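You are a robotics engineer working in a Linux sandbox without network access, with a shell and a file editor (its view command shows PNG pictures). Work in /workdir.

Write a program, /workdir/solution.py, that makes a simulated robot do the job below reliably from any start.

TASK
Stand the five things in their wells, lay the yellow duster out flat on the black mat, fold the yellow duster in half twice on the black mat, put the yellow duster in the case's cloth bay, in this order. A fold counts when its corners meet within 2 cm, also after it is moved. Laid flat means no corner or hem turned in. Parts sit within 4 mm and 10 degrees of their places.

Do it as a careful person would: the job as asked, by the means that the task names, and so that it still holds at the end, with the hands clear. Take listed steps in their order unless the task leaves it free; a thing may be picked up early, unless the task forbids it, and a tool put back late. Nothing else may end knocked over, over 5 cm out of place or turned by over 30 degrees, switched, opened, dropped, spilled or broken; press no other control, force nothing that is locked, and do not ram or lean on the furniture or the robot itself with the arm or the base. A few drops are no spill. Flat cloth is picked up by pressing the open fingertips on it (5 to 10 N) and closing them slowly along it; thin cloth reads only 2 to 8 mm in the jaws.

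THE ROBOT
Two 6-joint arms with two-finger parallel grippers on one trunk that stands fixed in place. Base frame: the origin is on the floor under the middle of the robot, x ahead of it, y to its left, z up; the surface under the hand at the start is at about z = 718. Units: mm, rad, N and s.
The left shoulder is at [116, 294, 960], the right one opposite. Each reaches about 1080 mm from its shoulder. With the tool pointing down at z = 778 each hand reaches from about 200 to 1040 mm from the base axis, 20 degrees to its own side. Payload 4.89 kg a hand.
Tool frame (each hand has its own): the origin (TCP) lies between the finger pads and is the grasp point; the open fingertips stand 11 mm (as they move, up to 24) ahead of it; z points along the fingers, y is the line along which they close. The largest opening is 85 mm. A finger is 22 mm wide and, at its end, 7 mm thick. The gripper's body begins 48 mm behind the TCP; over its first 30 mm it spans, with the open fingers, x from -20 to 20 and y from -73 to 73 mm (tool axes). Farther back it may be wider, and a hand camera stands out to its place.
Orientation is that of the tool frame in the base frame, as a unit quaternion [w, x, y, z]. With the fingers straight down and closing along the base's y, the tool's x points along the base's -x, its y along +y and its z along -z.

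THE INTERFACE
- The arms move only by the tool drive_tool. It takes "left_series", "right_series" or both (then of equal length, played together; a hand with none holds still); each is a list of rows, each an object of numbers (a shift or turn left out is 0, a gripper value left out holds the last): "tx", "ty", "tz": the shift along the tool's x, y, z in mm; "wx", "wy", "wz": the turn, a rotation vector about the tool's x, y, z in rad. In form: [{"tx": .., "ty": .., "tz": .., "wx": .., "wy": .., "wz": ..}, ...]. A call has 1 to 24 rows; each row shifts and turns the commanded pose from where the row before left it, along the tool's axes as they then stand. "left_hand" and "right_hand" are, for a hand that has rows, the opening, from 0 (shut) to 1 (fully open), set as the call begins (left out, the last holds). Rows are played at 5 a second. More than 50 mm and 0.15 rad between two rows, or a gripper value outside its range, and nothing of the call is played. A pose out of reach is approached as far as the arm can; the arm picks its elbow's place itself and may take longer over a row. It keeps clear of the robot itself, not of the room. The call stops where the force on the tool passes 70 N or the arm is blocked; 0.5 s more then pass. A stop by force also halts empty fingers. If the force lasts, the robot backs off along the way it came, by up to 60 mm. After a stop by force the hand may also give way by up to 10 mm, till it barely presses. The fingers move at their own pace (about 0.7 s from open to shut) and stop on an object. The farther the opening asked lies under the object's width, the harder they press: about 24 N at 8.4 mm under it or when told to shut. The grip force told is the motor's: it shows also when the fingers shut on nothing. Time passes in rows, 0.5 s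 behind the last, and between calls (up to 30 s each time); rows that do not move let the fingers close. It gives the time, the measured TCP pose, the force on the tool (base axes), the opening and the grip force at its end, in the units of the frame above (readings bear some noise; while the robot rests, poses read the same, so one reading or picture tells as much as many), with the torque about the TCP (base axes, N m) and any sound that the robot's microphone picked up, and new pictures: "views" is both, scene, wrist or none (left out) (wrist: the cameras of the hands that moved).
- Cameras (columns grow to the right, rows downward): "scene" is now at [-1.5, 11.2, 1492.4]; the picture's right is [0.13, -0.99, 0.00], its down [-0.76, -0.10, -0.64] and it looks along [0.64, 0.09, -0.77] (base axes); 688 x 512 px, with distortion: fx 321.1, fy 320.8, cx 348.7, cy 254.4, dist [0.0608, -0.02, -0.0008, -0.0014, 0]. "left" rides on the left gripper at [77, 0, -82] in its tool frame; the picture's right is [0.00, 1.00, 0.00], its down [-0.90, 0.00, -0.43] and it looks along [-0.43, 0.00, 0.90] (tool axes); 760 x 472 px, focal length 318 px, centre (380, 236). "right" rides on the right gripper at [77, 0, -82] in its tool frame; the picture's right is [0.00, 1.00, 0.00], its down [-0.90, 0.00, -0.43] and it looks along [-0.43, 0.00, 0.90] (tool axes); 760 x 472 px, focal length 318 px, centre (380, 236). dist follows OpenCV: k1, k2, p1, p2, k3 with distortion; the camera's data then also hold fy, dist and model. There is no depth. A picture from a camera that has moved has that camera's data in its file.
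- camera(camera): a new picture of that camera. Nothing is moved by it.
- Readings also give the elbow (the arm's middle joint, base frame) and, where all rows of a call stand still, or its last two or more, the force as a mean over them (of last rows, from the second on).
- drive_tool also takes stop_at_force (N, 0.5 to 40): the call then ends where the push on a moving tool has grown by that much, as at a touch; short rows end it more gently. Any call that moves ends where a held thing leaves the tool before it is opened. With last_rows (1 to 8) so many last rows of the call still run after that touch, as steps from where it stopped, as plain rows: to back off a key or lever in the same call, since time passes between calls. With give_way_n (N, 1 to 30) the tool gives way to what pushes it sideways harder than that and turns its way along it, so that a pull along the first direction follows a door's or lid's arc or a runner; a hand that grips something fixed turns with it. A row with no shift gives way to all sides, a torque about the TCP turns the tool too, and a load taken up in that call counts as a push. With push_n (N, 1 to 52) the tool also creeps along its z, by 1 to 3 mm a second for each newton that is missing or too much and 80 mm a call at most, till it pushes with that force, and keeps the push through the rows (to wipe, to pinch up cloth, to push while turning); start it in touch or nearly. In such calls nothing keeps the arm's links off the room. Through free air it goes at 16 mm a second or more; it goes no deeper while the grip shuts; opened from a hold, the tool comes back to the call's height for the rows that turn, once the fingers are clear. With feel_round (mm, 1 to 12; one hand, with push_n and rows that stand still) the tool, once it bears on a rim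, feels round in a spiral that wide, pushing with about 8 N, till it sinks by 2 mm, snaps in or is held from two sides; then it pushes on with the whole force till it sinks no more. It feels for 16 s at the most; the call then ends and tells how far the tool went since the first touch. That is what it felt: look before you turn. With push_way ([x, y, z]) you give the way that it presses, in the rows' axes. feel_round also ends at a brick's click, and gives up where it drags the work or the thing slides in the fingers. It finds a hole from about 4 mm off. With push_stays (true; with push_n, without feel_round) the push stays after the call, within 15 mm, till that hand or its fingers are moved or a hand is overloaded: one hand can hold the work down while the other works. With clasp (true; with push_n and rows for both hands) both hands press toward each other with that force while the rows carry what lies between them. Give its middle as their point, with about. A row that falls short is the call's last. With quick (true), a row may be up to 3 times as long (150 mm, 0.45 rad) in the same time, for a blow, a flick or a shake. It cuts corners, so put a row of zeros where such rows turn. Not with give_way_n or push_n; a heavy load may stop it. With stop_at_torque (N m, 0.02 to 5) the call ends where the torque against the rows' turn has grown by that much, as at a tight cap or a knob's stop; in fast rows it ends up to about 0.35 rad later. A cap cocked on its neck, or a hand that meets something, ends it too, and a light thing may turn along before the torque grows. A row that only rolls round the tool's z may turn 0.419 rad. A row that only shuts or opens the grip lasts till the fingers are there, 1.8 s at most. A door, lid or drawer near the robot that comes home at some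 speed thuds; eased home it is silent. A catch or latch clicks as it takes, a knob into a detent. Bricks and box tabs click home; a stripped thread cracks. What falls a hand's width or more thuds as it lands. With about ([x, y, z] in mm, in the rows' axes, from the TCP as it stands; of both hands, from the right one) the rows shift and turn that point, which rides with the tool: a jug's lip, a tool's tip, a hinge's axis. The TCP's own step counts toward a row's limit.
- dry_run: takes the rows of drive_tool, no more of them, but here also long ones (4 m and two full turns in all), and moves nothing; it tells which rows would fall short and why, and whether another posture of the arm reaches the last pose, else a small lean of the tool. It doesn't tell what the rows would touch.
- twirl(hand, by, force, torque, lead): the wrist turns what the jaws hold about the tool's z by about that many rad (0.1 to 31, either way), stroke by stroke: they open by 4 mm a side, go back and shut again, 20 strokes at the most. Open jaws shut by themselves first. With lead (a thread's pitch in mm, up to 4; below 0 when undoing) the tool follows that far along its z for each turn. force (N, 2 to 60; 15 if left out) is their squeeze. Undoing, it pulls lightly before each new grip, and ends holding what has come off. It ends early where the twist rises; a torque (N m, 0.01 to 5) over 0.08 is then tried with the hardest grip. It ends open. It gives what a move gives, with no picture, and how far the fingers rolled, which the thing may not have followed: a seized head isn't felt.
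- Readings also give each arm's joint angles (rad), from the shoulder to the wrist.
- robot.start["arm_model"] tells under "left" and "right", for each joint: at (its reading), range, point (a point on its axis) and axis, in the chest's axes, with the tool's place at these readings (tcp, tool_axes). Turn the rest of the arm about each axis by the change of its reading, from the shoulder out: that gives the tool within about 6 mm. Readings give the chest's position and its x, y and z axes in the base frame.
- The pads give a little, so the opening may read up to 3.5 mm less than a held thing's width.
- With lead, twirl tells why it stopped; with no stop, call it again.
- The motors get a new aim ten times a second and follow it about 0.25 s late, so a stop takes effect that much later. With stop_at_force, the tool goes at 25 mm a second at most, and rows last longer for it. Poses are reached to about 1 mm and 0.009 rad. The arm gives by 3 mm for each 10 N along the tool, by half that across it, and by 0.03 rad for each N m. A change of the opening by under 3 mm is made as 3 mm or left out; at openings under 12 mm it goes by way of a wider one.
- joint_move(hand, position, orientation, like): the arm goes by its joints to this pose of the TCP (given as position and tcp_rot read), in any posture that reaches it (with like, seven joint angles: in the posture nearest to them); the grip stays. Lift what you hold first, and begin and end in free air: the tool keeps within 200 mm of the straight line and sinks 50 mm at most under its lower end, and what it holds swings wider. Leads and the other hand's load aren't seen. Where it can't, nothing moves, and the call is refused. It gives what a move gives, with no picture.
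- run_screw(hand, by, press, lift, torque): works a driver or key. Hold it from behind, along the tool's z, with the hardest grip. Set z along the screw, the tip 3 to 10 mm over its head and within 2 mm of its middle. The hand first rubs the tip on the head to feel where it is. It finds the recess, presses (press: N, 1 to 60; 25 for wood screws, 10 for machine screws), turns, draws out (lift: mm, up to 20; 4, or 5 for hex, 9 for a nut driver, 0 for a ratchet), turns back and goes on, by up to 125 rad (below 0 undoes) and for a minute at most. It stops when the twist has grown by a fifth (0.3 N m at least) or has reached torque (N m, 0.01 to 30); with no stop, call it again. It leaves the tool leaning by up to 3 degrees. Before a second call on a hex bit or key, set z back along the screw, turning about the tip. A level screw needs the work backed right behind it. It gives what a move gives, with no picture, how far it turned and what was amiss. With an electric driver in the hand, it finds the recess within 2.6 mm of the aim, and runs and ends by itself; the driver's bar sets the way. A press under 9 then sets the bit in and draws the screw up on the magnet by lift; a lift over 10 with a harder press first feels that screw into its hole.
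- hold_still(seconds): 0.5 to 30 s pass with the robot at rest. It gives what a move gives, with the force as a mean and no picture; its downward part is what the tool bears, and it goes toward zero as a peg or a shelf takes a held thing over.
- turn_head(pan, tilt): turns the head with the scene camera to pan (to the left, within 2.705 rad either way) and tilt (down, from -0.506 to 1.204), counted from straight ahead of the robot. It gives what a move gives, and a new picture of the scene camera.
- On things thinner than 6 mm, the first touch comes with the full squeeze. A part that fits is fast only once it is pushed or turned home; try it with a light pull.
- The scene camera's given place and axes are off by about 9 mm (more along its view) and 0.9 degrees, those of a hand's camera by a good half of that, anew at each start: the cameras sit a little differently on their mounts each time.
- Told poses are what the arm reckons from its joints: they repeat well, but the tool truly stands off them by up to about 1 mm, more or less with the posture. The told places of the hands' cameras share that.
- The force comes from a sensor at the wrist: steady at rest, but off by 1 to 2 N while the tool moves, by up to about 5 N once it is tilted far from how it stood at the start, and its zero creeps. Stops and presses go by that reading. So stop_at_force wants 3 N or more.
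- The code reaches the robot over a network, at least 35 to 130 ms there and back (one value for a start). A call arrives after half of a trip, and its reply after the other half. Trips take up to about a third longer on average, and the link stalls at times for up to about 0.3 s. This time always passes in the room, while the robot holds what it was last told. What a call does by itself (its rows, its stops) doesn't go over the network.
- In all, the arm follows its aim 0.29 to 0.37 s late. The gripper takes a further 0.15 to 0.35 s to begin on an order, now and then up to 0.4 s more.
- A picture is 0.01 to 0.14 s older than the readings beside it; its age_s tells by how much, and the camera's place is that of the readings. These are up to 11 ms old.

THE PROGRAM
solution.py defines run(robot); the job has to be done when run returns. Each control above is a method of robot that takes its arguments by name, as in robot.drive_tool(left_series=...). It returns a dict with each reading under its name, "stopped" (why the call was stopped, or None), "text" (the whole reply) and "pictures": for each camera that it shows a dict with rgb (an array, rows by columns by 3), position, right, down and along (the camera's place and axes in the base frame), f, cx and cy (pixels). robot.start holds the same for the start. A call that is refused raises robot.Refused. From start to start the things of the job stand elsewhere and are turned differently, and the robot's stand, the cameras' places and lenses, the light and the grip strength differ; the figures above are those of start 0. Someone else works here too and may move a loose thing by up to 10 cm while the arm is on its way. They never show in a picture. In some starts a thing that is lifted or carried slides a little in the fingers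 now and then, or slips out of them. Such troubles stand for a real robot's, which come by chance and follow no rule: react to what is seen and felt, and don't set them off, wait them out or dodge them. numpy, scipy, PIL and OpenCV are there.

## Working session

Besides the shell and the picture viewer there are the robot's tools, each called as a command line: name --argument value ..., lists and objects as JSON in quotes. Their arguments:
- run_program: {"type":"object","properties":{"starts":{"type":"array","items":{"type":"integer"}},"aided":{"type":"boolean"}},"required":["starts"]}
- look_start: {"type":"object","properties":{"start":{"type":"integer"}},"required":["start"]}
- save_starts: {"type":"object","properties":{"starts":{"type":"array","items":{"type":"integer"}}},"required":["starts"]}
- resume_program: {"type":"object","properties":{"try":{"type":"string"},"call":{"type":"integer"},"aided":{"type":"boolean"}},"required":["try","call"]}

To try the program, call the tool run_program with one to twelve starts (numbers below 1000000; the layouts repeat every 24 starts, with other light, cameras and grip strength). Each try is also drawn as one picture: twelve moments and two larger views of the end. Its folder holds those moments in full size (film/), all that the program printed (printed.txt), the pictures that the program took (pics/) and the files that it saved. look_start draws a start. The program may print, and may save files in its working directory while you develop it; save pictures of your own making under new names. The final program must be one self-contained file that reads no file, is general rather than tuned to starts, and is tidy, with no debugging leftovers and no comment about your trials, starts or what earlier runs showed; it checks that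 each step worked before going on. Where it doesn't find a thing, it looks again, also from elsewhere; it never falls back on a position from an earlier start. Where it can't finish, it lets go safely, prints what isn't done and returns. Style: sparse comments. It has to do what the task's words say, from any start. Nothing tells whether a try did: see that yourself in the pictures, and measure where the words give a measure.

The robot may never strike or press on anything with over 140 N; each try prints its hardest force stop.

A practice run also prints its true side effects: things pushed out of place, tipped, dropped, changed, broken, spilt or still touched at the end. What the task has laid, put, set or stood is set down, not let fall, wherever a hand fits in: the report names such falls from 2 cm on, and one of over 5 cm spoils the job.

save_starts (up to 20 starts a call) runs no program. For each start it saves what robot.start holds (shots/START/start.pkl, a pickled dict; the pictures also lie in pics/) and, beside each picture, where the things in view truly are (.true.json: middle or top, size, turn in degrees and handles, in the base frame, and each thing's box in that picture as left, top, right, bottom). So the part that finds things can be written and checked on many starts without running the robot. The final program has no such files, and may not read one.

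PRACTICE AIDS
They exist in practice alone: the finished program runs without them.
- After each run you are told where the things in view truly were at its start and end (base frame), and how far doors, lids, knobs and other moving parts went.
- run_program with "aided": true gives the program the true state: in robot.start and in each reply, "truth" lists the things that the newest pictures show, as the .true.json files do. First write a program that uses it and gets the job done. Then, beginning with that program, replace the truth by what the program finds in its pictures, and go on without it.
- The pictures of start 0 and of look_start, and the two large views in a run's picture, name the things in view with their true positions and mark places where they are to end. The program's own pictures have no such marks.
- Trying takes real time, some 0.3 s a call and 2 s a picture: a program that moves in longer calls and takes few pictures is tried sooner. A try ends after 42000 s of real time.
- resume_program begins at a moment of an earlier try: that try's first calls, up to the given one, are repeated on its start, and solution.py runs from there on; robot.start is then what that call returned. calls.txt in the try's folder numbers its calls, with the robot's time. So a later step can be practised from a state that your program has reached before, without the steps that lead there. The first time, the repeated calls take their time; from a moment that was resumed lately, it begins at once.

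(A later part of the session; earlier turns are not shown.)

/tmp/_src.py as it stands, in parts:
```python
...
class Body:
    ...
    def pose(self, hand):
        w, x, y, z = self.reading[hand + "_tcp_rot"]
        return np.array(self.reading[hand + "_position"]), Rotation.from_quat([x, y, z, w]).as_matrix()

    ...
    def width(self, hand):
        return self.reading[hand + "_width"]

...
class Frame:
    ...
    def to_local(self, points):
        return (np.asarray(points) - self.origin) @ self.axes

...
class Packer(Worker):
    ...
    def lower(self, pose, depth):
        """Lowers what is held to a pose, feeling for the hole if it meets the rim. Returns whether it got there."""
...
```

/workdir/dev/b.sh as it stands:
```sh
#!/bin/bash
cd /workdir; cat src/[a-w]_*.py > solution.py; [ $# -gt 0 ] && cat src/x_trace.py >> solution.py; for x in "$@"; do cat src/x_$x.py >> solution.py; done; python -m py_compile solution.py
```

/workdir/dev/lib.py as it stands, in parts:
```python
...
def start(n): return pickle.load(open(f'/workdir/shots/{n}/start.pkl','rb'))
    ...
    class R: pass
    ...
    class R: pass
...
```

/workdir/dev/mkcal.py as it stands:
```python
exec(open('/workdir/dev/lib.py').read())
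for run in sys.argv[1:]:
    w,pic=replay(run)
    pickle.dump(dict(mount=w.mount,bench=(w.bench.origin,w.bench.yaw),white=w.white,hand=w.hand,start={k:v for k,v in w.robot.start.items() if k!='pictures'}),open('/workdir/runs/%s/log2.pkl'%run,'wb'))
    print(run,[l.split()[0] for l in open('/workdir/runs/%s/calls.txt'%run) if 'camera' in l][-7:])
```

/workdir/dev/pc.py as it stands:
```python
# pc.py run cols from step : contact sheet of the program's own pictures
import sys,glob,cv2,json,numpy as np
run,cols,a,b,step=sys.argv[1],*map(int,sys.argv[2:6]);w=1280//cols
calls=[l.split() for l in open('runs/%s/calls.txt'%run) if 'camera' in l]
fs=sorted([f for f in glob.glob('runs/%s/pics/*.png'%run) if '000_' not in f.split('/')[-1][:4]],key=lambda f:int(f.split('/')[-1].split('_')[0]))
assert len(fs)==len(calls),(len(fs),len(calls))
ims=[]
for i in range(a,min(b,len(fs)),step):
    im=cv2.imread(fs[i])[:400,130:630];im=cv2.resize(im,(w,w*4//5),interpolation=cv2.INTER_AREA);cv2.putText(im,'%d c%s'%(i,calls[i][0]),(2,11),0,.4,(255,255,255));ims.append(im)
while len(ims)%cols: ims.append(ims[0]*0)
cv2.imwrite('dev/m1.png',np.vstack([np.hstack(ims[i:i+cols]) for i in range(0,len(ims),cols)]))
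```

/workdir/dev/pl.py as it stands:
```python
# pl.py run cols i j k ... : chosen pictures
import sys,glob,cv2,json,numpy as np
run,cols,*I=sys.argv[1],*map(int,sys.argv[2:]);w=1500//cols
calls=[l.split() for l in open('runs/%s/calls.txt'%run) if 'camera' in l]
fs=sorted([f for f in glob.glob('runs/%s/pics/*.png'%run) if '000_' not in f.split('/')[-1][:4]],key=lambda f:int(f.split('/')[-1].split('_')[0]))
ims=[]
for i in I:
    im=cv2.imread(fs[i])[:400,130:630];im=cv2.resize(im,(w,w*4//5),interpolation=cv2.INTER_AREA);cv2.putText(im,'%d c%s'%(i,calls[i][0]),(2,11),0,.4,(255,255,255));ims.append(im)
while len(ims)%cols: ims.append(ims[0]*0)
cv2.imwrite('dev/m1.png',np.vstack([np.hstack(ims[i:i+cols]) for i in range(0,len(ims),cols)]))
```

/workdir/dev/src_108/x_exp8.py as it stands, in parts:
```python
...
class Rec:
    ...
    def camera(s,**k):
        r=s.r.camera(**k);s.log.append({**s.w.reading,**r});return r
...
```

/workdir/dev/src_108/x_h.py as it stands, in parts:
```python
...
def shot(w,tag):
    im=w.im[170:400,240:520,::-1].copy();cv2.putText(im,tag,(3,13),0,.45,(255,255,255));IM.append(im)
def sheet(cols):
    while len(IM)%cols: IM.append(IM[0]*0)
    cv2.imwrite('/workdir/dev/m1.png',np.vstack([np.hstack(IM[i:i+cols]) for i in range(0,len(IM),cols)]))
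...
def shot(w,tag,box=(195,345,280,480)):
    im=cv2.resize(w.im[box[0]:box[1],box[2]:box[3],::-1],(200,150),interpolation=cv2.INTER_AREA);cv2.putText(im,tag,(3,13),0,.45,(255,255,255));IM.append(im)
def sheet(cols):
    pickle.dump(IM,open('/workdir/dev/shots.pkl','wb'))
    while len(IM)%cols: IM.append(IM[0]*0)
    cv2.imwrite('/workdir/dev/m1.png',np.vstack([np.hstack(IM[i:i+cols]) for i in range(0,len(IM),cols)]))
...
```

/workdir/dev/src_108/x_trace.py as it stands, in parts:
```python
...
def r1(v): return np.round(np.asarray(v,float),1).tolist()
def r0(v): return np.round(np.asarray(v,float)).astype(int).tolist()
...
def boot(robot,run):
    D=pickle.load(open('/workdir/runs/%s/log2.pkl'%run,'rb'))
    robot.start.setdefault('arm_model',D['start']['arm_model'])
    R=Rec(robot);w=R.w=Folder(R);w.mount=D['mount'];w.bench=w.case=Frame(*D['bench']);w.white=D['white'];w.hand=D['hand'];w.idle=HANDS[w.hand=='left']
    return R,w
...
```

run_program --starts '[5036,5037,5038,5039,5040,5041,5042,5043,5044,5045,5046,5047]'

```text
start 5036: the program ran to its end; ended at 1149 s after 472 calls; force stops 0; side effects: none; picture: runs/108_start5036/film.png
truly, at the start (base frame, mm): brass slide middle [800.0, 314.0, 753.0], turned -4.0 degrees; fret paste tin middle [601.0, 205.0, 740.0], turned 129.0 degrees; pocket tuner middle [958.0, 420.0, 734.0], turned 104.0 degrees; gloss cleaner bottle middle [706.0, 256.0, 766.0], turned 116.0 degrees; string oil bottle middle [832.0, 416.0, 757.0], turned 126.0 degrees; yellow duster middle [593.0, -109.0, 729.0], its own corners [[521.0, -150.0, 712.0], [598.0, -107.0, 712.0], [731.0, -65.0, 712.0], [578.0, -207.0, 712.0]], 30% lying open; black mat top [574.0, -140.0, 711.0], turned 47.0 degrees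; case's cloth bay top [848.0, 103.0, 728.0], turned -133.0 degrees; care case job board middle [854.0, 194.0, 717.0], turned -133.0 degrees; care case middle [896.0, 154.0, 739.0], turned -133.0 degrees
truly, at the end (base frame, mm): brass slide middle [939.0, 217.0, 765.0], turned -14.0 degrees; fret paste tin middle [987.0, 269.0, 755.0], turned 19.0 degrees; pocket tuner middle [917.0, 292.0, 758.0], turned 47.0 degrees; gloss cleaner bottle middle [1045.0, 218.0, 778.0], turned 105.0 degrees; string oil bottle middle [996.0, 166.0, 769.0], turned 117.0 degrees; yellow duster middle [846.0, 107.0, 732.0], its own corners [[741.0, 102.0, 738.0], [747.0, 93.0, 738.0], [742.0, 100.0, 733.0], [749.0, 95.0, 741.0]], 26% lying open; black mat top [574.0, -140.0, 711.0], turned 47.0 degrees; case's cloth bay top [848.0, 103.0, 728.0], turned -133.0 degrees; coiled lead middle [867.0, -545.0, 1121.0], turned -43.0 degrees; plectrum middle [651.0, 733.0, 751.0], turned -95.0 degrees; pick dish middle [663.0, 743.0, 756.0], turned 47.0 degrees; plectrum middle [669.0, 758.0, 751.0], turned -95.0 degrees; coiled lead middle [855.0, -411.0, 1271.0], turned -133.0 degrees
truly, parts that move: cassette winder crank turns from 0 (shut) to 360 (open) degrees: -0 at the start, -0 to -0 on the way, -0 at the end
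Done: the five things stand in their wells and the duster lies folded in its bay.

start 5037: the program ran to its end; ended at 871 s after 383 calls; force stops 0; side effects: none; picture: runs/108_start5037/film.png
truly, at the start (base frame, mm): brass slide middle [898.0, 610.0, 764.0], turned -149.0 degrees; fret paste tin middle [603.0, 427.0, 749.0], turned -18.0 degrees; pocket tuner middle [954.0, 676.0, 743.0], turned 29.0 degrees; gloss cleaner bottle middle [793.0, 587.0, 777.0], turned -112.0 degrees; string oil bottle middle [742.0, 537.0, 768.0], turned 43.0 degrees; yellow duster middle [609.0, 66.0, 739.0], its own corners [[575.0, -16.0, 723.0], [602.0, 87.0, 723.0], [706.0, 147.0, 723.0], [647.0, -24.0, 723.0]], 30% lying open; black mat top [605.0, 84.0, 722.0], turned 50.0 degrees; case's cloth bay top [864.0, 343.0, 739.0], turned -130.0 degrees
truly, at the end (base frame, mm): brass slide middle [948.0, 463.0, 776.0], turned -99.0 degrees; fret paste tin middle [992.0, 517.0, 766.0], turned -121.0 degrees; pocket tuner middle [922.0, 536.0, 769.0], turned -129.0 degrees; gloss cleaner bottle middle [1053.0, 470.0, 789.0], turned -128.0 degrees; string oil bottle middle [1009.0, 416.0, 780.0], turned 21.0 degrees; yellow duster middle [861.0, 347.0, 743.0], its own corners [[756.0, 333.0, 742.0], [761.0, 334.0, 740.0], [761.0, 334.0, 751.0], [756.0, 337.0, 750.0]], 26% lying open; black mat top [605.0, 84.0, 722.0], turned 50.0 degrees; case's cloth bay top [864.0, 343.0, 739.0], turned -130.0 degrees
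truly, parts that move: cassette winder crank turns from 0 (shut) to 360 (open) degrees: -0 at the start, -0 to -0 on the way, -0 at the end
Done: the five things stand in their wells and the duster lies folded in its bay.

start 5038: the program ran to its end; ended at 2730 s after 1186 calls; force stops 0; side effects: care slide on the floor; picture: runs/108_start5038/film.png
truly, at the start (base frame, mm): brass slide middle [817.0, 674.0, 741.0], turned 73.0 degrees; fret paste tin middle [695.0, 428.0, 743.0], turned 113.0 degrees; pocket tuner middle [922.0, 660.0, 746.0], turned 13.0 degrees; gloss cleaner bottle middle [778.0, 503.0, 766.0], turned 126.0 degrees; string oil bottle middle [822.0, 705.0, 725.0], turned 55.0 degrees; yellow duster middle [580.0, 124.0, 730.0], its own corners [[522.0, 68.0, 712.0], [581.0, 135.0, 714.0], [696.0, 190.0, 712.0], [562.0, 54.0, 712.0]], 29% lying open; black mat top [595.0, 128.0, 711.0], turned 45.0 degrees; case's cloth bay top [876.0, 363.0, 728.0], turned -135.0 degrees; coiled lead middle [867.0, -151.0, 1271.0], turned -135.0 degrees
truly, at the end (base frame, mm): fret paste tin middle [1020.0, 524.0, 755.0], turned -43.0 degrees; pocket tuner middle [922.0, 660.0, 746.0], turned 13.0 degrees; gloss cleaner bottle middle [1075.0, 471.0, 778.0], turned 128.0 degrees; string oil bottle middle [822.0, 705.0, 725.0], turned 55.0 degrees; yellow duster middle [580.0, 124.0, 730.0], its own corners [[522.0, 68.0, 712.0], [581.0, 135.0, 714.0], [696.0, 190.0, 712.0], [562.0, 54.0, 712.0]], 29% lying open; case's cloth bay top [876.0, 363.0, 728.0], turned -135.0 degrees
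truly, parts that move: cassette winder crank turns from 0 (shut) to 360 (open) degrees: -0 at the start, -0 to -0 on the way, -0 at the end
Looking again: the tin slipped from the fingers.
Looking again: the tin slipped from the fingers.
Looking again: the slide slipped from the fingers.
Looking again: something has been moved.
Looking again: something has been moved.
Looking again: something has been moved.
Looking again: something has been moved.
Looking again: something has been moved.
Looking again: the slide was missed.
Looking again: something has been moved.
Looking again: something has been moved.
Looking again: something has been moved.
Looking again: something has been moved.
Looking again: something has been moved.
Looking again: something has been moved.
Looking again: something has been moved.
Looking again: something has been moved.
Looking again: something has been moved.
Looking again: something has been moved.
Looking again: something has been moved.
Stopped: not in its well: oil, tuner, slide. Not done: stand the five things in their wells; lay the duster flat; fold the duster in half; fold the duster again; put the duster in its bay with its corners together.

start 5039: the program ran to its end; ended at 1185 s after 504 calls; force stops 0; side effects: none; picture: runs/108_start5039/film.png
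truly, at the start (base frame, mm): brass slide middle [865.0, 809.0, 748.0], turned -103.0 degrees; fret paste tin middle [773.0, 630.0, 750.0], turned -133.0 degrees; pocket tuner middle [662.0, 612.0, 748.0], turned -35.0 degrees; gloss cleaner bottle middle [748.0, 551.0, 773.0], turned 166.0 degrees; string oil bottle middle [618.0, 515.0, 764.0], turned 108.0 degrees; yellow duster middle [649.0, 183.0, 736.0], its own corners [[601.0, 102.0, 719.0], [660.0, 188.0, 721.0], [744.0, 272.0, 719.0], [647.0, 107.0, 723.0]], 28% lying open; black mat top [592.0, 158.0, 718.0], turned 51.0 degrees; case's cloth bay top [847.0, 421.0, 735.0], turned -129.0 degrees; coiled lead middle [892.0, -91.0, 1278.0], turned -129.0 degrees; coiled lead middle [914.0, -223.0, 1128.0], turned -39.0 degrees; care case job board middle [845.0, 512.0, 724.0], turned -129.0 degrees
truly, at the end (base frame, mm): brass slide middle [928.0, 542.0, 772.0], turned -164.0 degrees; fret paste tin middle [972.0, 597.0, 762.0], turned -54.0 degrees; pocket tuner middle [902.0, 615.0, 765.0], turned 51.0 degrees; gloss cleaner bottle middle [1034.0, 550.0, 785.0], turned -174.0 degrees; string oil bottle middle [990.0, 495.0, 776.0], turned 98.0 degrees; yellow duster middle [845.0, 423.0, 739.0], its own corners [[740.0, 412.0, 739.0], [747.0, 407.0, 742.0], [741.0, 413.0, 736.0], [741.0, 412.0, 737.0]], 26% lying open; black mat top [592.0, 158.0, 718.0], turned 51.0 degrees; case's cloth bay top [847.0, 421.0, 735.0], turned -129.0 degrees
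Looking again: something has been moved.
Done: the five things stand in their wells and the duster lies folded in its bay.

start 5040: the program ran to its end; ended at 861 s after 377 calls; force stops 0; side effects: none; picture: runs/108_start5040/film.png
truly, at the start (base frame, mm): brass slide middle [732.0, 296.0, 753.0], turned -53.0 degrees; fret paste tin middle [839.0, 545.0, 743.0], turned -25.0 degrees; pocket tuner middle [684.0, 355.0, 746.0], turned -10.0 degrees; gloss cleaner bottle middle [836.0, 437.0, 766.0], turned -57.0 degrees; string oil bottle middle [755.0, 453.0, 757.0], turned 154.0 degrees; yellow duster middle [658.0, 19.0, 728.0], its own corners [[586.0, -24.0, 712.0], [665.0, 39.0, 712.0], [799.0, 54.0, 712.0], [643.0, -82.0, 712.0]], 31% lying open; black mat top [631.0, 11.0, 711.0], turned 49.0 degrees; case's cloth bay top [895.0, 266.0, 728.0], turned -131.0 degrees
truly, at the end (base frame, mm): brass slide middle [981.0, 383.0, 765.0], turned -3.0 degrees; fret paste tin middle [1028.0, 437.0, 755.0], turned -3.0 degrees; pocket tuner middle [957.0, 456.0, 758.0], turned 49.0 degrees; gloss cleaner bottle middle [1086.0, 388.0, 778.0], turned -77.0 degrees; string oil bottle middle [1040.0, 335.0, 769.0], turned 143.0 degrees; yellow duster middle [891.0, 264.0, 732.0], its own corners [[790.0, 256.0, 735.0], [787.0, 258.0, 733.0], [790.0, 256.0, 732.0], [793.0, 255.0, 730.0]], 27% lying open; black mat top [631.0, 11.0, 711.0], turned 49.0 degrees; case's cloth bay top [895.0, 266.0, 728.0], turned -131.0 degrees
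truly, parts that move: cassette winder crank turns from 0 (shut) to 360 (open) degrees: -0 at the start, -0 to -0 on the way, -0 at the end
Done: the five things stand in their wells and the duster lies folded in its bay.

start 5041: the program ran to its end; ended at 5130 s after 2197 calls; force stops 0; side effects: none; picture: runs/108_start5041/film.png
truly, at the start (base frame, mm): brass slide middle [921.0, 581.0, 746.0], turned 139.0 degrees; fret paste tin middle [671.0, 387.0, 743.0], turned -62.0 degrees; pocket tuner middle [992.0, 571.0, 751.0], turned -122.0 degrees; gloss cleaner bottle middle [768.0, 341.0, 770.0], turned -168.0 degrees; string oil bottle middle [937.0, 476.0, 762.0], turned 126.0 degrees; yellow duster middle [596.0, 69.0, 733.0], its own corners [[538.0, 1.0, 717.0], [576.0, 108.0, 718.0], [702.0, 145.0, 717.0], [600.0, -1.0, 717.0]], 30% lying open; black mat top [602.0, 47.0, 716.0], turned 39.0 degrees; case's cloth bay top [907.0, 249.0, 733.0], turned -141.0 degrees; coiled lead middle [841.0, -261.0, 1276.0], turned -141.0 degrees; coiled lead middle [833.0, -395.0, 1126.0], turned -51.0 degrees
truly, at the end (base frame, mm): brass slide middle [1013.0, 349.0, 770.0], turned 161.0 degrees; fret paste tin middle [1068.0, 393.0, 760.0], turned -163.0 degrees; pocket tuner middle [1002.0, 425.0, 763.0], turned -142.0 degrees; gloss cleaner bottle middle [1117.0, 334.0, 782.0], turned 34.0 degrees; string oil bottle middle [1062.0, 291.0, 774.0], turned 155.0 degrees; yellow duster middle [900.0, 247.0, 737.0], its own corners [[800.0, 258.0, 737.0], [820.0, 254.0, 734.0], [800.0, 261.0, 749.0], [801.0, 262.0, 747.0]], 26% lying open; black mat top [602.0, 47.0, 716.0], turned 39.0 degrees; case's cloth bay top [907.0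, 249.0, 733.0], turned -141.0 degrees; coiled lead middle [833.0, -395.0, 1126.0], turned -51.0 degrees
truly, parts that move: cassette winder crank turns from 0 (shut) to 360 (open) degrees: -0 at the start, -0 to -0 on the way, -0 at the end
Done: the five things stand in their wells and the duster lies folded in its bay.

start 5042: the program ran to its end; ended at 659 s after 278 calls; force stops 0; side effects: none; picture: runs/108_start5042/film.png
truly, at the start (base frame, mm): brass slide middle [949.0, 495.0, 755.0], turned -7.0 degrees; fret paste tin middle [803.0, 415.0, 741.0], turned 176.0 degrees; pocket tuner middle [753.0, 314.0, 748.0], turned 135.0 degrees; gloss cleaner bottle middle [906.0, 399.0, 767.0], turned 31.0 degrees; string oil bottle middle [697.0, 288.0, 759.0], turned 66.0 degrees; yellow duster middle [620.0, -84.0, 733.0], its own corners [[546.0, -145.0, 714.0], [625.0, -89.0, 715.0], [736.0, -47.0, 714.0], [612.0, -183.0, 714.0]], 30% lying open; black mat top [598.0, -58.0, 713.0], turned 41.0 degrees; case's cloth bay top [894.0, 159.0, 730.0], turned -139.0 degrees; coiled lead middle [853.0, -354.0, 1273.0], turned -139.0 degrees; coiled lead middle [852.0, -488.0, 1123.0], turned -49.0 degrees
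truly, at the end (base frame, mm): brass slide middle [994.0, 263.0, 767.0], turned -26.0 degrees; fret paste tin middle [1048.0, 311.0, 757.0], turned 63.0 degrees; pocket tuner middle [981.0, 339.0, 760.0], turned -139.0 degrees; gloss cleaner bottle middle [1100.0, 255.0, 779.0], turned 33.0 degrees; string oil bottle middle [1049.0, 208.0, 771.0], turned 25.0 degrees; yellow duster middle [888.0, 163.0, 733.0], its own corners [[786.0, 165.0, 732.0], [786.0, 163.0, 731.0], [789.0, 164.0, 743.0], [786.0, 168.0, 740.0]], 26% lying open; black mat top [598.0, -58.0, 713.0], turned 41.0 degrees; case's cloth bay top [894.0, 158.0, 730.0], turned -138.0 degrees; coiled lead middle [852.0, -488.0, 1123.0], turned -49.0 degrees
truly, parts that move: cassette winder crank turns from 0 (shut) to 360 (open) degrees: -0 at the start, -0 to -0 on the way, -0 at the end
Done: the five things stand in their wells and the duster lies folded in its bay.

start 5043: the program ran to its end; ended at 823 s after 383 calls; force stops 0; side effects: none; picture: runs/108_start5043/film.png
truly, at the start (base frame, mm): brass slide middle [689.0, 356.0, 752.0], turned -118.0 degrees; fret paste tin middle [970.0, 597.0, 742.0], turned -28.0 degrees; pocket tuner middle [846.0, 573.0, 733.0], turned 56.0 degrees; gloss cleaner bottle middle [757.0, 390.0, 765.0], turned 142.0 degrees; string oil bottle middle [879.0, 515.0, 756.0], turned 148.0 degrees; yellow duster middle [682.0, 50.0, 727.0], its own corners [[615.0, 13.0, 711.0], [692.0, 54.0, 712.0], [806.0, 79.0, 711.0], [676.0, -57.0, 711.0]], 32% lying open; black mat top [655.0, 34.0, 710.0], turned 47.0 degrees; case's cloth bay top [926.0, 280.0, 727.0], turned -133.0 degrees; coiled lead middle [939.0, -234.0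, 1270.0], turned -133.0 degrees; coiled lead middle [952.0, -368.0, 1120.0], turned -43.0 degrees
truly, at the end (base frame, mm): brass slide middle [1017.0, 395.0, 764.0], turned -130.0 degrees; fret paste tin middle [1064.0, 448.0, 754.0], turned -38.0 degrees; pocket tuner middle [994.0, 469.0, 757.0], turned 48.0 degrees; gloss cleaner bottle middle [1123.0, 397.0, 777.0], turned -78.0 degrees; string oil bottle middle [1074.0, 345.0, 768.0], turned 158.0 degrees; yellow duster middle [922.0, 275.0, 731.0], its own corners [[821.0, 273.0, 731.0], [822.0, 273.0, 729.0], [820.0, 277.0, 737.0], [817.0, 280.0, 735.0]], 26% lying open; black mat top [655.0, 34.0, 710.0], turned 47.0 degrees; case's cloth bay top [926.0, 280.0, 727.0], turned -133.0 degrees
truly, parts that move: cassette winder crank turns from 0 (shut) to 360 (open) degrees: -0 at the start, -0 to -0 on the way, -0 at the end
Done: the five things stand in their wells and the duster lies folded in its bay.

start 5044: the program ran to its end; ended at 767 s after 309 calls; force stops 0; side effects: none; picture: runs/108_start5044/film.png
truly, at the start (base frame, mm): brass slide middle [769.0, 485.0, 756.0], turned 16.0 degrees; fret paste tin middle [891.0, 628.0, 755.0], turned 125.0 degrees; pocket tuner middle [707.0, 350.0, 761.0], turned -118.0 degrees; gloss cleaner bottle middle [925.0, 526.0, 781.0], turned -94.0 degrees; string oil bottle middle [857.0, 479.0, 772.0], turned -64.0 degrees; yellow duster middle [692.0, 31.0, 746.0], its own corners [[641.0, -49.0, 727.0], [704.0, 20.0, 727.0], [793.0, 80.0, 727.0], [696.0, -49.0, 727.0]], 27% lying open; black mat top [652.0, -1.0, 726.0], turned 50.0 degrees; case's cloth bay top [910.0, 259.0, 743.0], turned -130.0 degrees
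truly, at the end (base frame, mm): brass slide middle [993.0, 379.0, 780.0], turned -3.0 degrees; fret paste tin middle [1038.0, 433.0, 770.0], turned 5.0 degrees; pocket tuner middle [967.0, 453.0, 773.0], turned -130.0 degrees; gloss cleaner bottle middle [1098.0, 387.0, 793.0], turned -93.0 degrees; string oil bottle middle [1054.0, 332.0, 784.0], turned -83.0 degrees; yellow duster middle [909.0, 259.0, 747.0], its own corners [[807.0, 244.0, 744.0], [812.0, 245.0, 751.0], [804.0, 250.0, 748.0], [808.0, 242.0, 749.0]], 26% lying open; black mat top [652.0, -1.0, 726.0], turned 50.0 degrees; case's cloth bay top [910.0, 260.0, 743.0], turned -130.0 degrees
truly, parts that move: cassette winder crank turns from 0 (shut) to 360 (open) degrees: -0 at the start, -0 to -0 on the way, -0 at the end
Done: the five things stand in their wells and the duster lies folded in its bay.

start 5045: the program ran to its end; ended at 782 s after 342 calls; force stops 0; side effects: none; picture: runs/108_start5045/film.png
truly, at the start (base frame, mm): brass slide middle [828.0, 479.0, 745.0], turned 26.0 degrees; fret paste tin middle [807.0, 389.0, 747.0], turned 176.0 degrees; pocket tuner middle [641.0, 182.0, 750.0], turned -132.0 degrees; gloss cleaner bottle middle [675.0, 233.0, 769.0], turned -123.0 degrees; string oil bottle middle [623.0, 127.0, 761.0], turned -153.0 degrees; yellow duster middle [626.0, -118.0, 734.0], its own corners [[565.0, -161.0, 716.0], [635.0, -106.0, 716.0], [752.0, -70.0, 716.0], [596.0, -171.0, 727.0]], 27% lying open; black mat top [556.0, -129.0, 715.0], turned 47.0 degrees; case's cloth bay top [831.0, 114.0, 732.0], turned -133.0 degrees; coiled lead middle [837.0, -401.0, 1275.0], turned -133.0 degrees; coiled lead middle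 [848.0, -534.0, 1125.0], turned -43.0 degrees; care case job board middle [836.0, 204.0, 721.0], turned -133.0 degrees
truly, at the end (base frame, mm): brass slide middle [921.0, 227.0, 769.0], turned 56.0 degrees; fret paste tin middle [970.0, 280.0, 759.0], turned 166.0 degrees; pocket tuner middle [900.0, 302.0, 762.0], turned -133.0 degrees; gloss cleaner bottle middle [1027.0, 228.0, 781.0], turned -164.0 degrees; string oil bottle middle [980.0, 176.0, 773.0], turned -82.0 degrees; yellow duster middle [830.0, 120.0, 736.0], its own corners [[730.0, 111.0, 733.0], [735.0, 108.0, 747.0], [723.0, 116.0, 738.0], [730.0, 109.0, 734.0]], 26% lying open; black mat top [556.0, -129.0, 715.0], turned 47.0 degrees; case's cloth bay top [831.0, 114.0, 732.0], turned -133.0 degrees; coiled lead middle [848.0, -534.0, 1125.0], turned -43.0 degrees; plectrum middle [635.0, 743.0, 755.0], turned -95.0 degrees; pick dish middle [647.0, 754.0, 760.0], turned 47.0 degrees; plectrum middle [653.0, 769.0, 755.0], turned -95.0 degrees; coiled lead middle [837.0, -401.0, 1275.0], turned -133.0 degrees
truly, parts that move: cassette winder crank turns from 0 (shut) to 360 (open) degrees: -0 at the start, -0 to -0 on the way, -0 at the end
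Done: the five things stand in their wells and the duster lies folded in its bay.

start 5046: the program ran to its end; ended at 1443 s after 621 calls; force stops 0; side effects: none; picture: runs/108_start5046/film.png
truly, at the start (base frame, mm): brass slide middle [679.0, 557.0, 771.0], turned 105.0 degrees; fret paste tin middle [683.0, 652.0, 761.0], turned -124.0 degrees; pocket tuner middle [903.0, 820.0, 752.0], turned 58.0 degrees; gloss cleaner bottle middle [547.0, 527.0, 784.0], turned 50.0 degrees; string oil bottle middle [769.0, 667.0, 775.0], turned 14.0 degrees; yellow duster middle [501.0, 265.0, 748.0], its own corners [[439.0, 198.0, 730.0], [504.0, 273.0, 742.0], [606.0, 353.0, 730.0], [495.0, 195.0, 731.0]], 29% lying open; black mat top [522.0, 230.0, 729.0], turned 44.0 degrees; case's cloth bay top [805.0, 462.0, 746.0], turned -136.0 degrees; coiled lead middle [797.0, -186.0, 1140.0], turned -46.0 degrees
truly, at the end (base frame, mm): brass slide middle [900.0, 572.0, 783.0], turned 165.0 degrees; fret paste tin middle [952.0, 622.0, 773.0], turned -137.0 degrees; pocket tuner middle [884.0, 648.0, 776.0], turned 44.0 degrees; gloss cleaner bottle middle [1006.0, 568.0, 796.0], turned 44.0 degrees; string oil bottle middle [956.0, 519.0, 787.0], turned -5.0 degrees; yellow duster middle [801.0, 467.0, 750.0], its own corners [[696.0, 472.0, 757.0], [702.0, 477.0, 758.0], [698.0, 469.0, 748.0], [698.0, 470.0, 749.0]], 26% lying open; black mat top [522.0, 230.0, 729.0], turned 44.0 degrees; case's cloth bay top [805.0, 462.0, 746.0], turned -136.0 degrees
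Done: the five things stand in their wells and the duster lies folded in its bay.

start 5047: the program ran to its end; ended at 823 s after 362 calls; force stops 0; side effects: none; picture: runs/108_start5047/film.png
truly, at the start (base frame, mm): brass slide middle [944.0, 596.0, 745.0], turned -49.0 degrees; fret paste tin middle [898.0, 520.0, 747.0], turned -7.0 degrees; pocket tuner middle [983.0, 537.0, 738.0], turned -78.0 degrees; gloss cleaner bottle middle [744.0, 409.0, 770.0], turned 110.0 degrees; string oil bottle middle [711.0, 250.0, 761.0], turned -127.0 degrees; yellow duster middle [624.0, 10.0, 733.0], its own corners [[560.0, -54.0, 716.0], [627.0, 29.0, 716.0], [729.0, 54.0, 716.0], [630.0, -83.0, 717.0]], 29% lying open; black mat top [593.0, -24.0, 715.0], turned 45.0 degrees; case's cloth bay top [876.0, 209.0, 732.0], turned -135.0 degrees; care case job board middle [885.0, 300.0, 721.0], turned -135.0 degrees
truly, at the end (base frame, mm): brass slide middle [970.0, 319.0, 769.0], turned -130.0 degrees; fret paste tin middle [1021.0, 369.0, 759.0], turned -15.0 degrees; pocket tuner middle [952.0, 395.0, 762.0], turned -135.0 degrees; gloss cleaner bottle middle [1076.0, 316.0, 782.0], turned 89.0 degrees; string oil bottle middle [1027.0, 268.0, 773.0], turned -84.0 degrees; yellow duster middle [877.0, 211.0, 736.0], its own corners [[775.0, 205.0, 735.0], [776.0, 205.0, 733.0], [774.0, 203.0, 742.0], [774.0, 204.0, 740.0]], 26% lying open; black mat top [593.0, -24.0, 715.0], turned 45.0 degrees; case's cloth bay top [876.0, 209.0, 732.0], turned -135.0 degrees; coiled lead middle [869.0, -439.0, 1125.0], turned -45.0 degrees
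truly, parts that move: cassette winder crank turns from 0 (shut) to 360 (open) degrees: -0 at the start, -0 to -0 on the way, -0 at the end
Done: the five things stand in their wells and the duster lies folded in its bay.
```

```bash
cd /workdir; python dev/pc.py 108_start5038 8 0 64 1
```

```text
(no output)
```

save_starts --starts '[5036,5037,5038,5039,5040,5041,5042,5043,5044,5045,5046,5047]'

```text
shots/5036: start.pkl, pics/000_scene.true.json, pics/000_right.true.json, pics/000_left.true.json
shots/5037: start.pkl, pics/000_scene.true.json, pics/000_right.true.json, pics/000_left.true.json
shots/5038: start.pkl, pics/000_scene.true.json, pics/000_right.true.json, pics/000_left.true.json
shots/5039: start.pkl, pics/000_scene.true.json, pics/000_right.true.json, pics/000_left.true.json
shots/5040: start.pkl, pics/000_scene.true.json, pics/000_right.true.json, pics/000_left.true.json
shots/5041: start.pkl, pics/000_scene.true.json, pics/000_right.true.json, pics/000_left.true.json
shots/5042: start.pkl, pics/000_scene.true.json, pics/000_right.true.json, pics/000_left.true.json
shots/5043: start.pkl, pics/000_scene.true.json, pics/000_right.true.json, pics/000_left.true.json
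shots/5044: start.pkl, pics/000_scene.true.json, pics/000_right.true.json, pics/000_left.true.json
shots/5045: start.pkl, pics/000_scene.true.json, pics/000_right.true.json, pics/000_left.true.json
shots/5046: start.pkl, pics/000_scene.true.json, pics/000_right.true.json, pics/000_left.true.json
shots/5047: start.pkl, pics/000_scene.true.json, pics/000_right.true.json, pics/000_left.true.json
```

View /workdir/dev/m1.png

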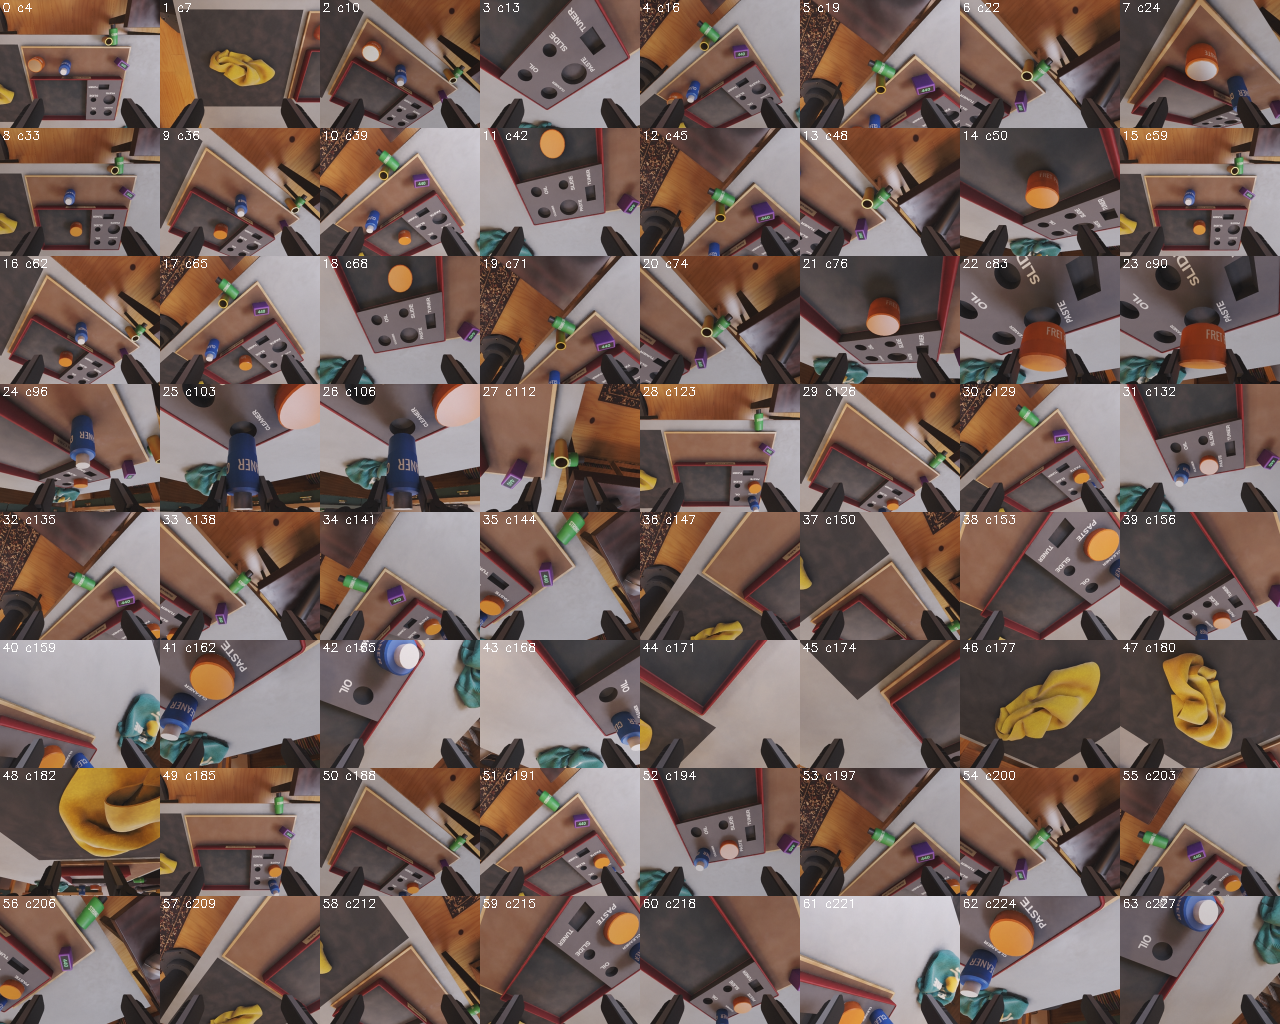

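```bash
cd /workdir && sed -n '24,33p;50,59p;110,123p' runs/108_start5038/calls.txt | tr '\n' ';'; python dev/mkcal.py 108_start5038 108_start5041; cat > src/x_s.py <<'E'
def run(robot):
    run,steps=job();R,w=boot(robot,run);print(robot.start['stopped'],[l for l in robot.start['text'].split('\n') if 'sound' in l.lower() or 'hear' in l.lower()])
    print(r0(w.bench.to_local(w.pose('left')[0])),r1(w.pose('left')[1][:,2]@w.bench.axes),w.width('left'))
    w.im=R.camera(camera='left')['pictures']['left']['rgb'];R.camera(camera='scene');shot(w,str(steps),(56,416,140,620));sheet(4)
    t=R.T.get('brass slide');print(t and (r0(w.bench.to_local(t['centre'])),t['tilt']))
E
rm -f dev/shots.pkl; echo "108_start5038 117" > dev/which; dev/b.sh h s
```

```text
24 58.8 s camera;25 62.5 s drive_tool;26 64.1 s drive_tool;27 66.0 s drive_tool;28 67.2 s drive_tool;29 70.2 s drive_tool;30 71.2 s drive_tool;31 73.7 s drive_tool;32 74.7 s drive_tool;33 74.8 s camera;50 117.9 s camera;51 121.6 s drive_tool;52 123.4 s drive_tool;53 125.1 s drive_tool;54 126.3 s drive_tool;55 128.1 s drive_tool;56 129.1 s drive_tool;57 132.0 s drive_tool;58 133.0 s drive_tool;59 133.0 s camera;110 236.3 s drive_tool;111 241.3 s drive_tool;112 241.4 s camera;113 245.2 s drive_tool;114 246.8 s drive_tool;115 248.5 s drive_tool;116 249.7 s drive_tool;117 251.6 s drive_tool;118 252.7 s drive_tool;119 254.9 s drive_tool;120 255.8 s drive_tool;121 258.8 s drive_tool;122 259.8 s drive_tool;123 259.9 s camera;108_start5038 ['1166', '1169', '1172', '1175', '1178', '1181', '1183']
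108_start5041 ['2154', '2157', '2176', '2179', '2186', '2189', '2192']
```

resume_program --try "108_start5038" --call 117 --aided true

```text
start 5038: the program ran to its end; ended at 252 s after 2 calls; force stops 0; side effects: care slide on the floor; picture: runs/110_start5038/film.png
truly, at the start (base frame, mm): brass slide middle [817.0, 674.0, 741.0], turned 73.0 degrees; fret paste tin middle [695.0, 428.0, 743.0], turned 113.0 degrees; pocket tuner middle [922.0, 660.0, 746.0], turned 13.0 degrees; gloss cleaner bottle middle [778.0, 503.0, 766.0], turned 126.0 degrees; string oil bottle middle [822.0, 705.0, 725.0], turned 55.0 degrees; yellow duster middle [580.0, 124.0, 730.0], its own corners [[522.0, 68.0, 712.0], [581.0, 135.0, 714.0], [696.0, 190.0, 712.0], [562.0, 54.0, 712.0]], 29% lying open; black mat top [595.0, 128.0, 711.0], turned 45.0 degrees; case's cloth bay top [876.0, 363.0, 728.0], turned -135.0 degrees; coiled lead middle [867.0, -151.0, 1271.0], turned -135.0 degrees
truly, at the end (base frame, mm): brass slide middle [940.0, 624.0, 16.0], turned 69.0 degrees; fret paste tin middle [1020.0, 524.0, 755.0], turned -43.0 degrees; pocket tuner middle [922.0, 660.0, 746.0], turned 13.0 degrees; gloss cleaner bottle middle [1075.0, 471.0, 778.0], turned 128.0 degrees; string oil bottle middle [822.0, 705.0, 725.0], turned 55.0 degrees; yellow duster middle [580.0, 124.0, 730.0], its own corners [[522.0, 68.0, 712.0], [581.0, 135.0, 714.0], [696.0, 190.0, 712.0], [562.0, 54.0, 712.0]], 29% lying open; case's cloth bay top [876.0, 363.0, 728.0], turned -135.0 degrees; hand microphone middle [854.0, 864.0, 766.0], turned 49.0 degrees; care case job board middle [884.0, 453.0, 717.0], turned -135.0 degrees; care case middle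 [925.0, 412.0, 739.0], turned -135.0 degrees; plectrum middle [698.0, 998.0, 751.0], turned -97.0 degrees; pick dish middle [711.0, 1008.0, 756.0], turned 45.0 degrees; plectrum middle [717.0, 1023.0, 751.0], turned -97.0 degrees; cassette winder middle [965.0, 1051.0, 764.0], turned -45.0 degrees
truly, parts that move: cassette winder crank turns from 0 (shut) to 360 (open) degrees: -0 at the start, -0 to -0 on the way, -0 at the end
108_start5038 117
stopped in row 7 (left hand): the held thing left the tool; the commanded pose is now the measured one ['heard: thud']
[-176, -235, 118] [-0.2, -0.0, -1.0] 12.0
([-212, -179, -665], 156)
```

```bash
cd /workdir && cp dev/m1.png dev/m2.png; python dev/pc.py 108_start5041 13 20 500 3
```

```text
(no output)
```

View /workdir/dev/m1.png

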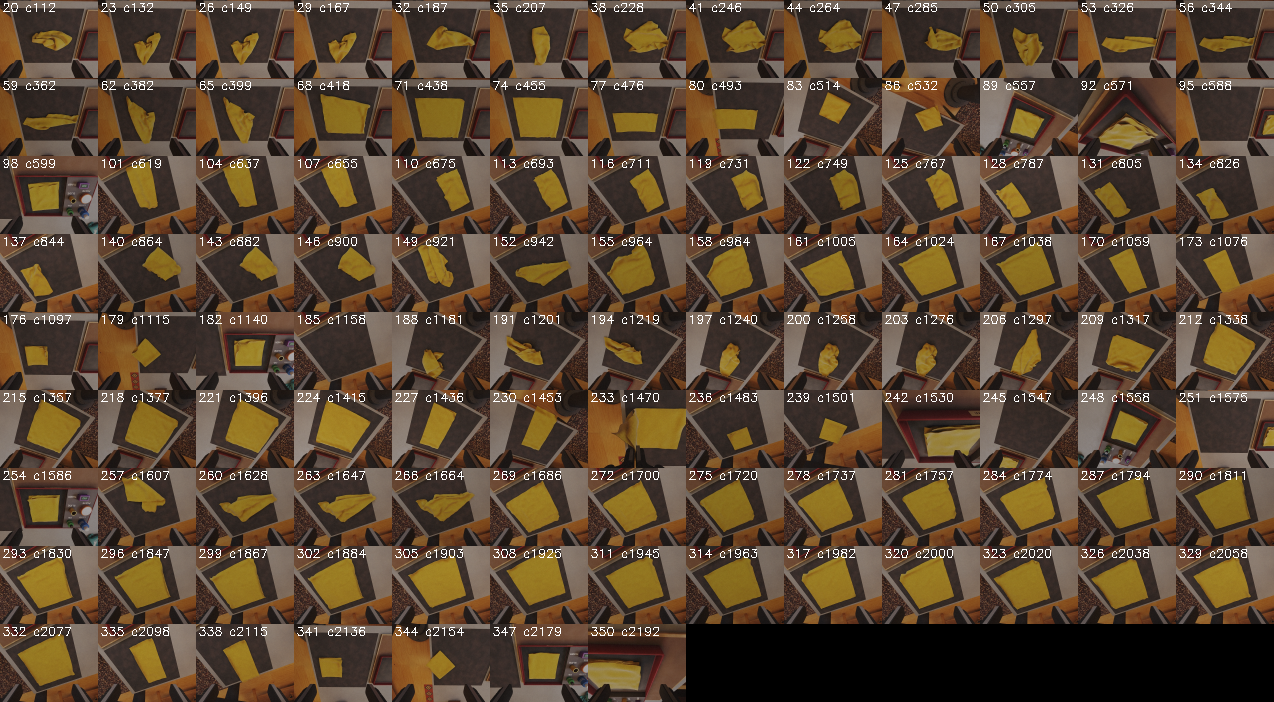

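```bash
cd /workdir && dev/b.sh; python dev/pl.py 108_start5041 6 77 84 88 91 92 93  170 176 179 181 182 183  226 235 240 242 243 244  335 341 347 348 349 350
```

```text
(no output)
```

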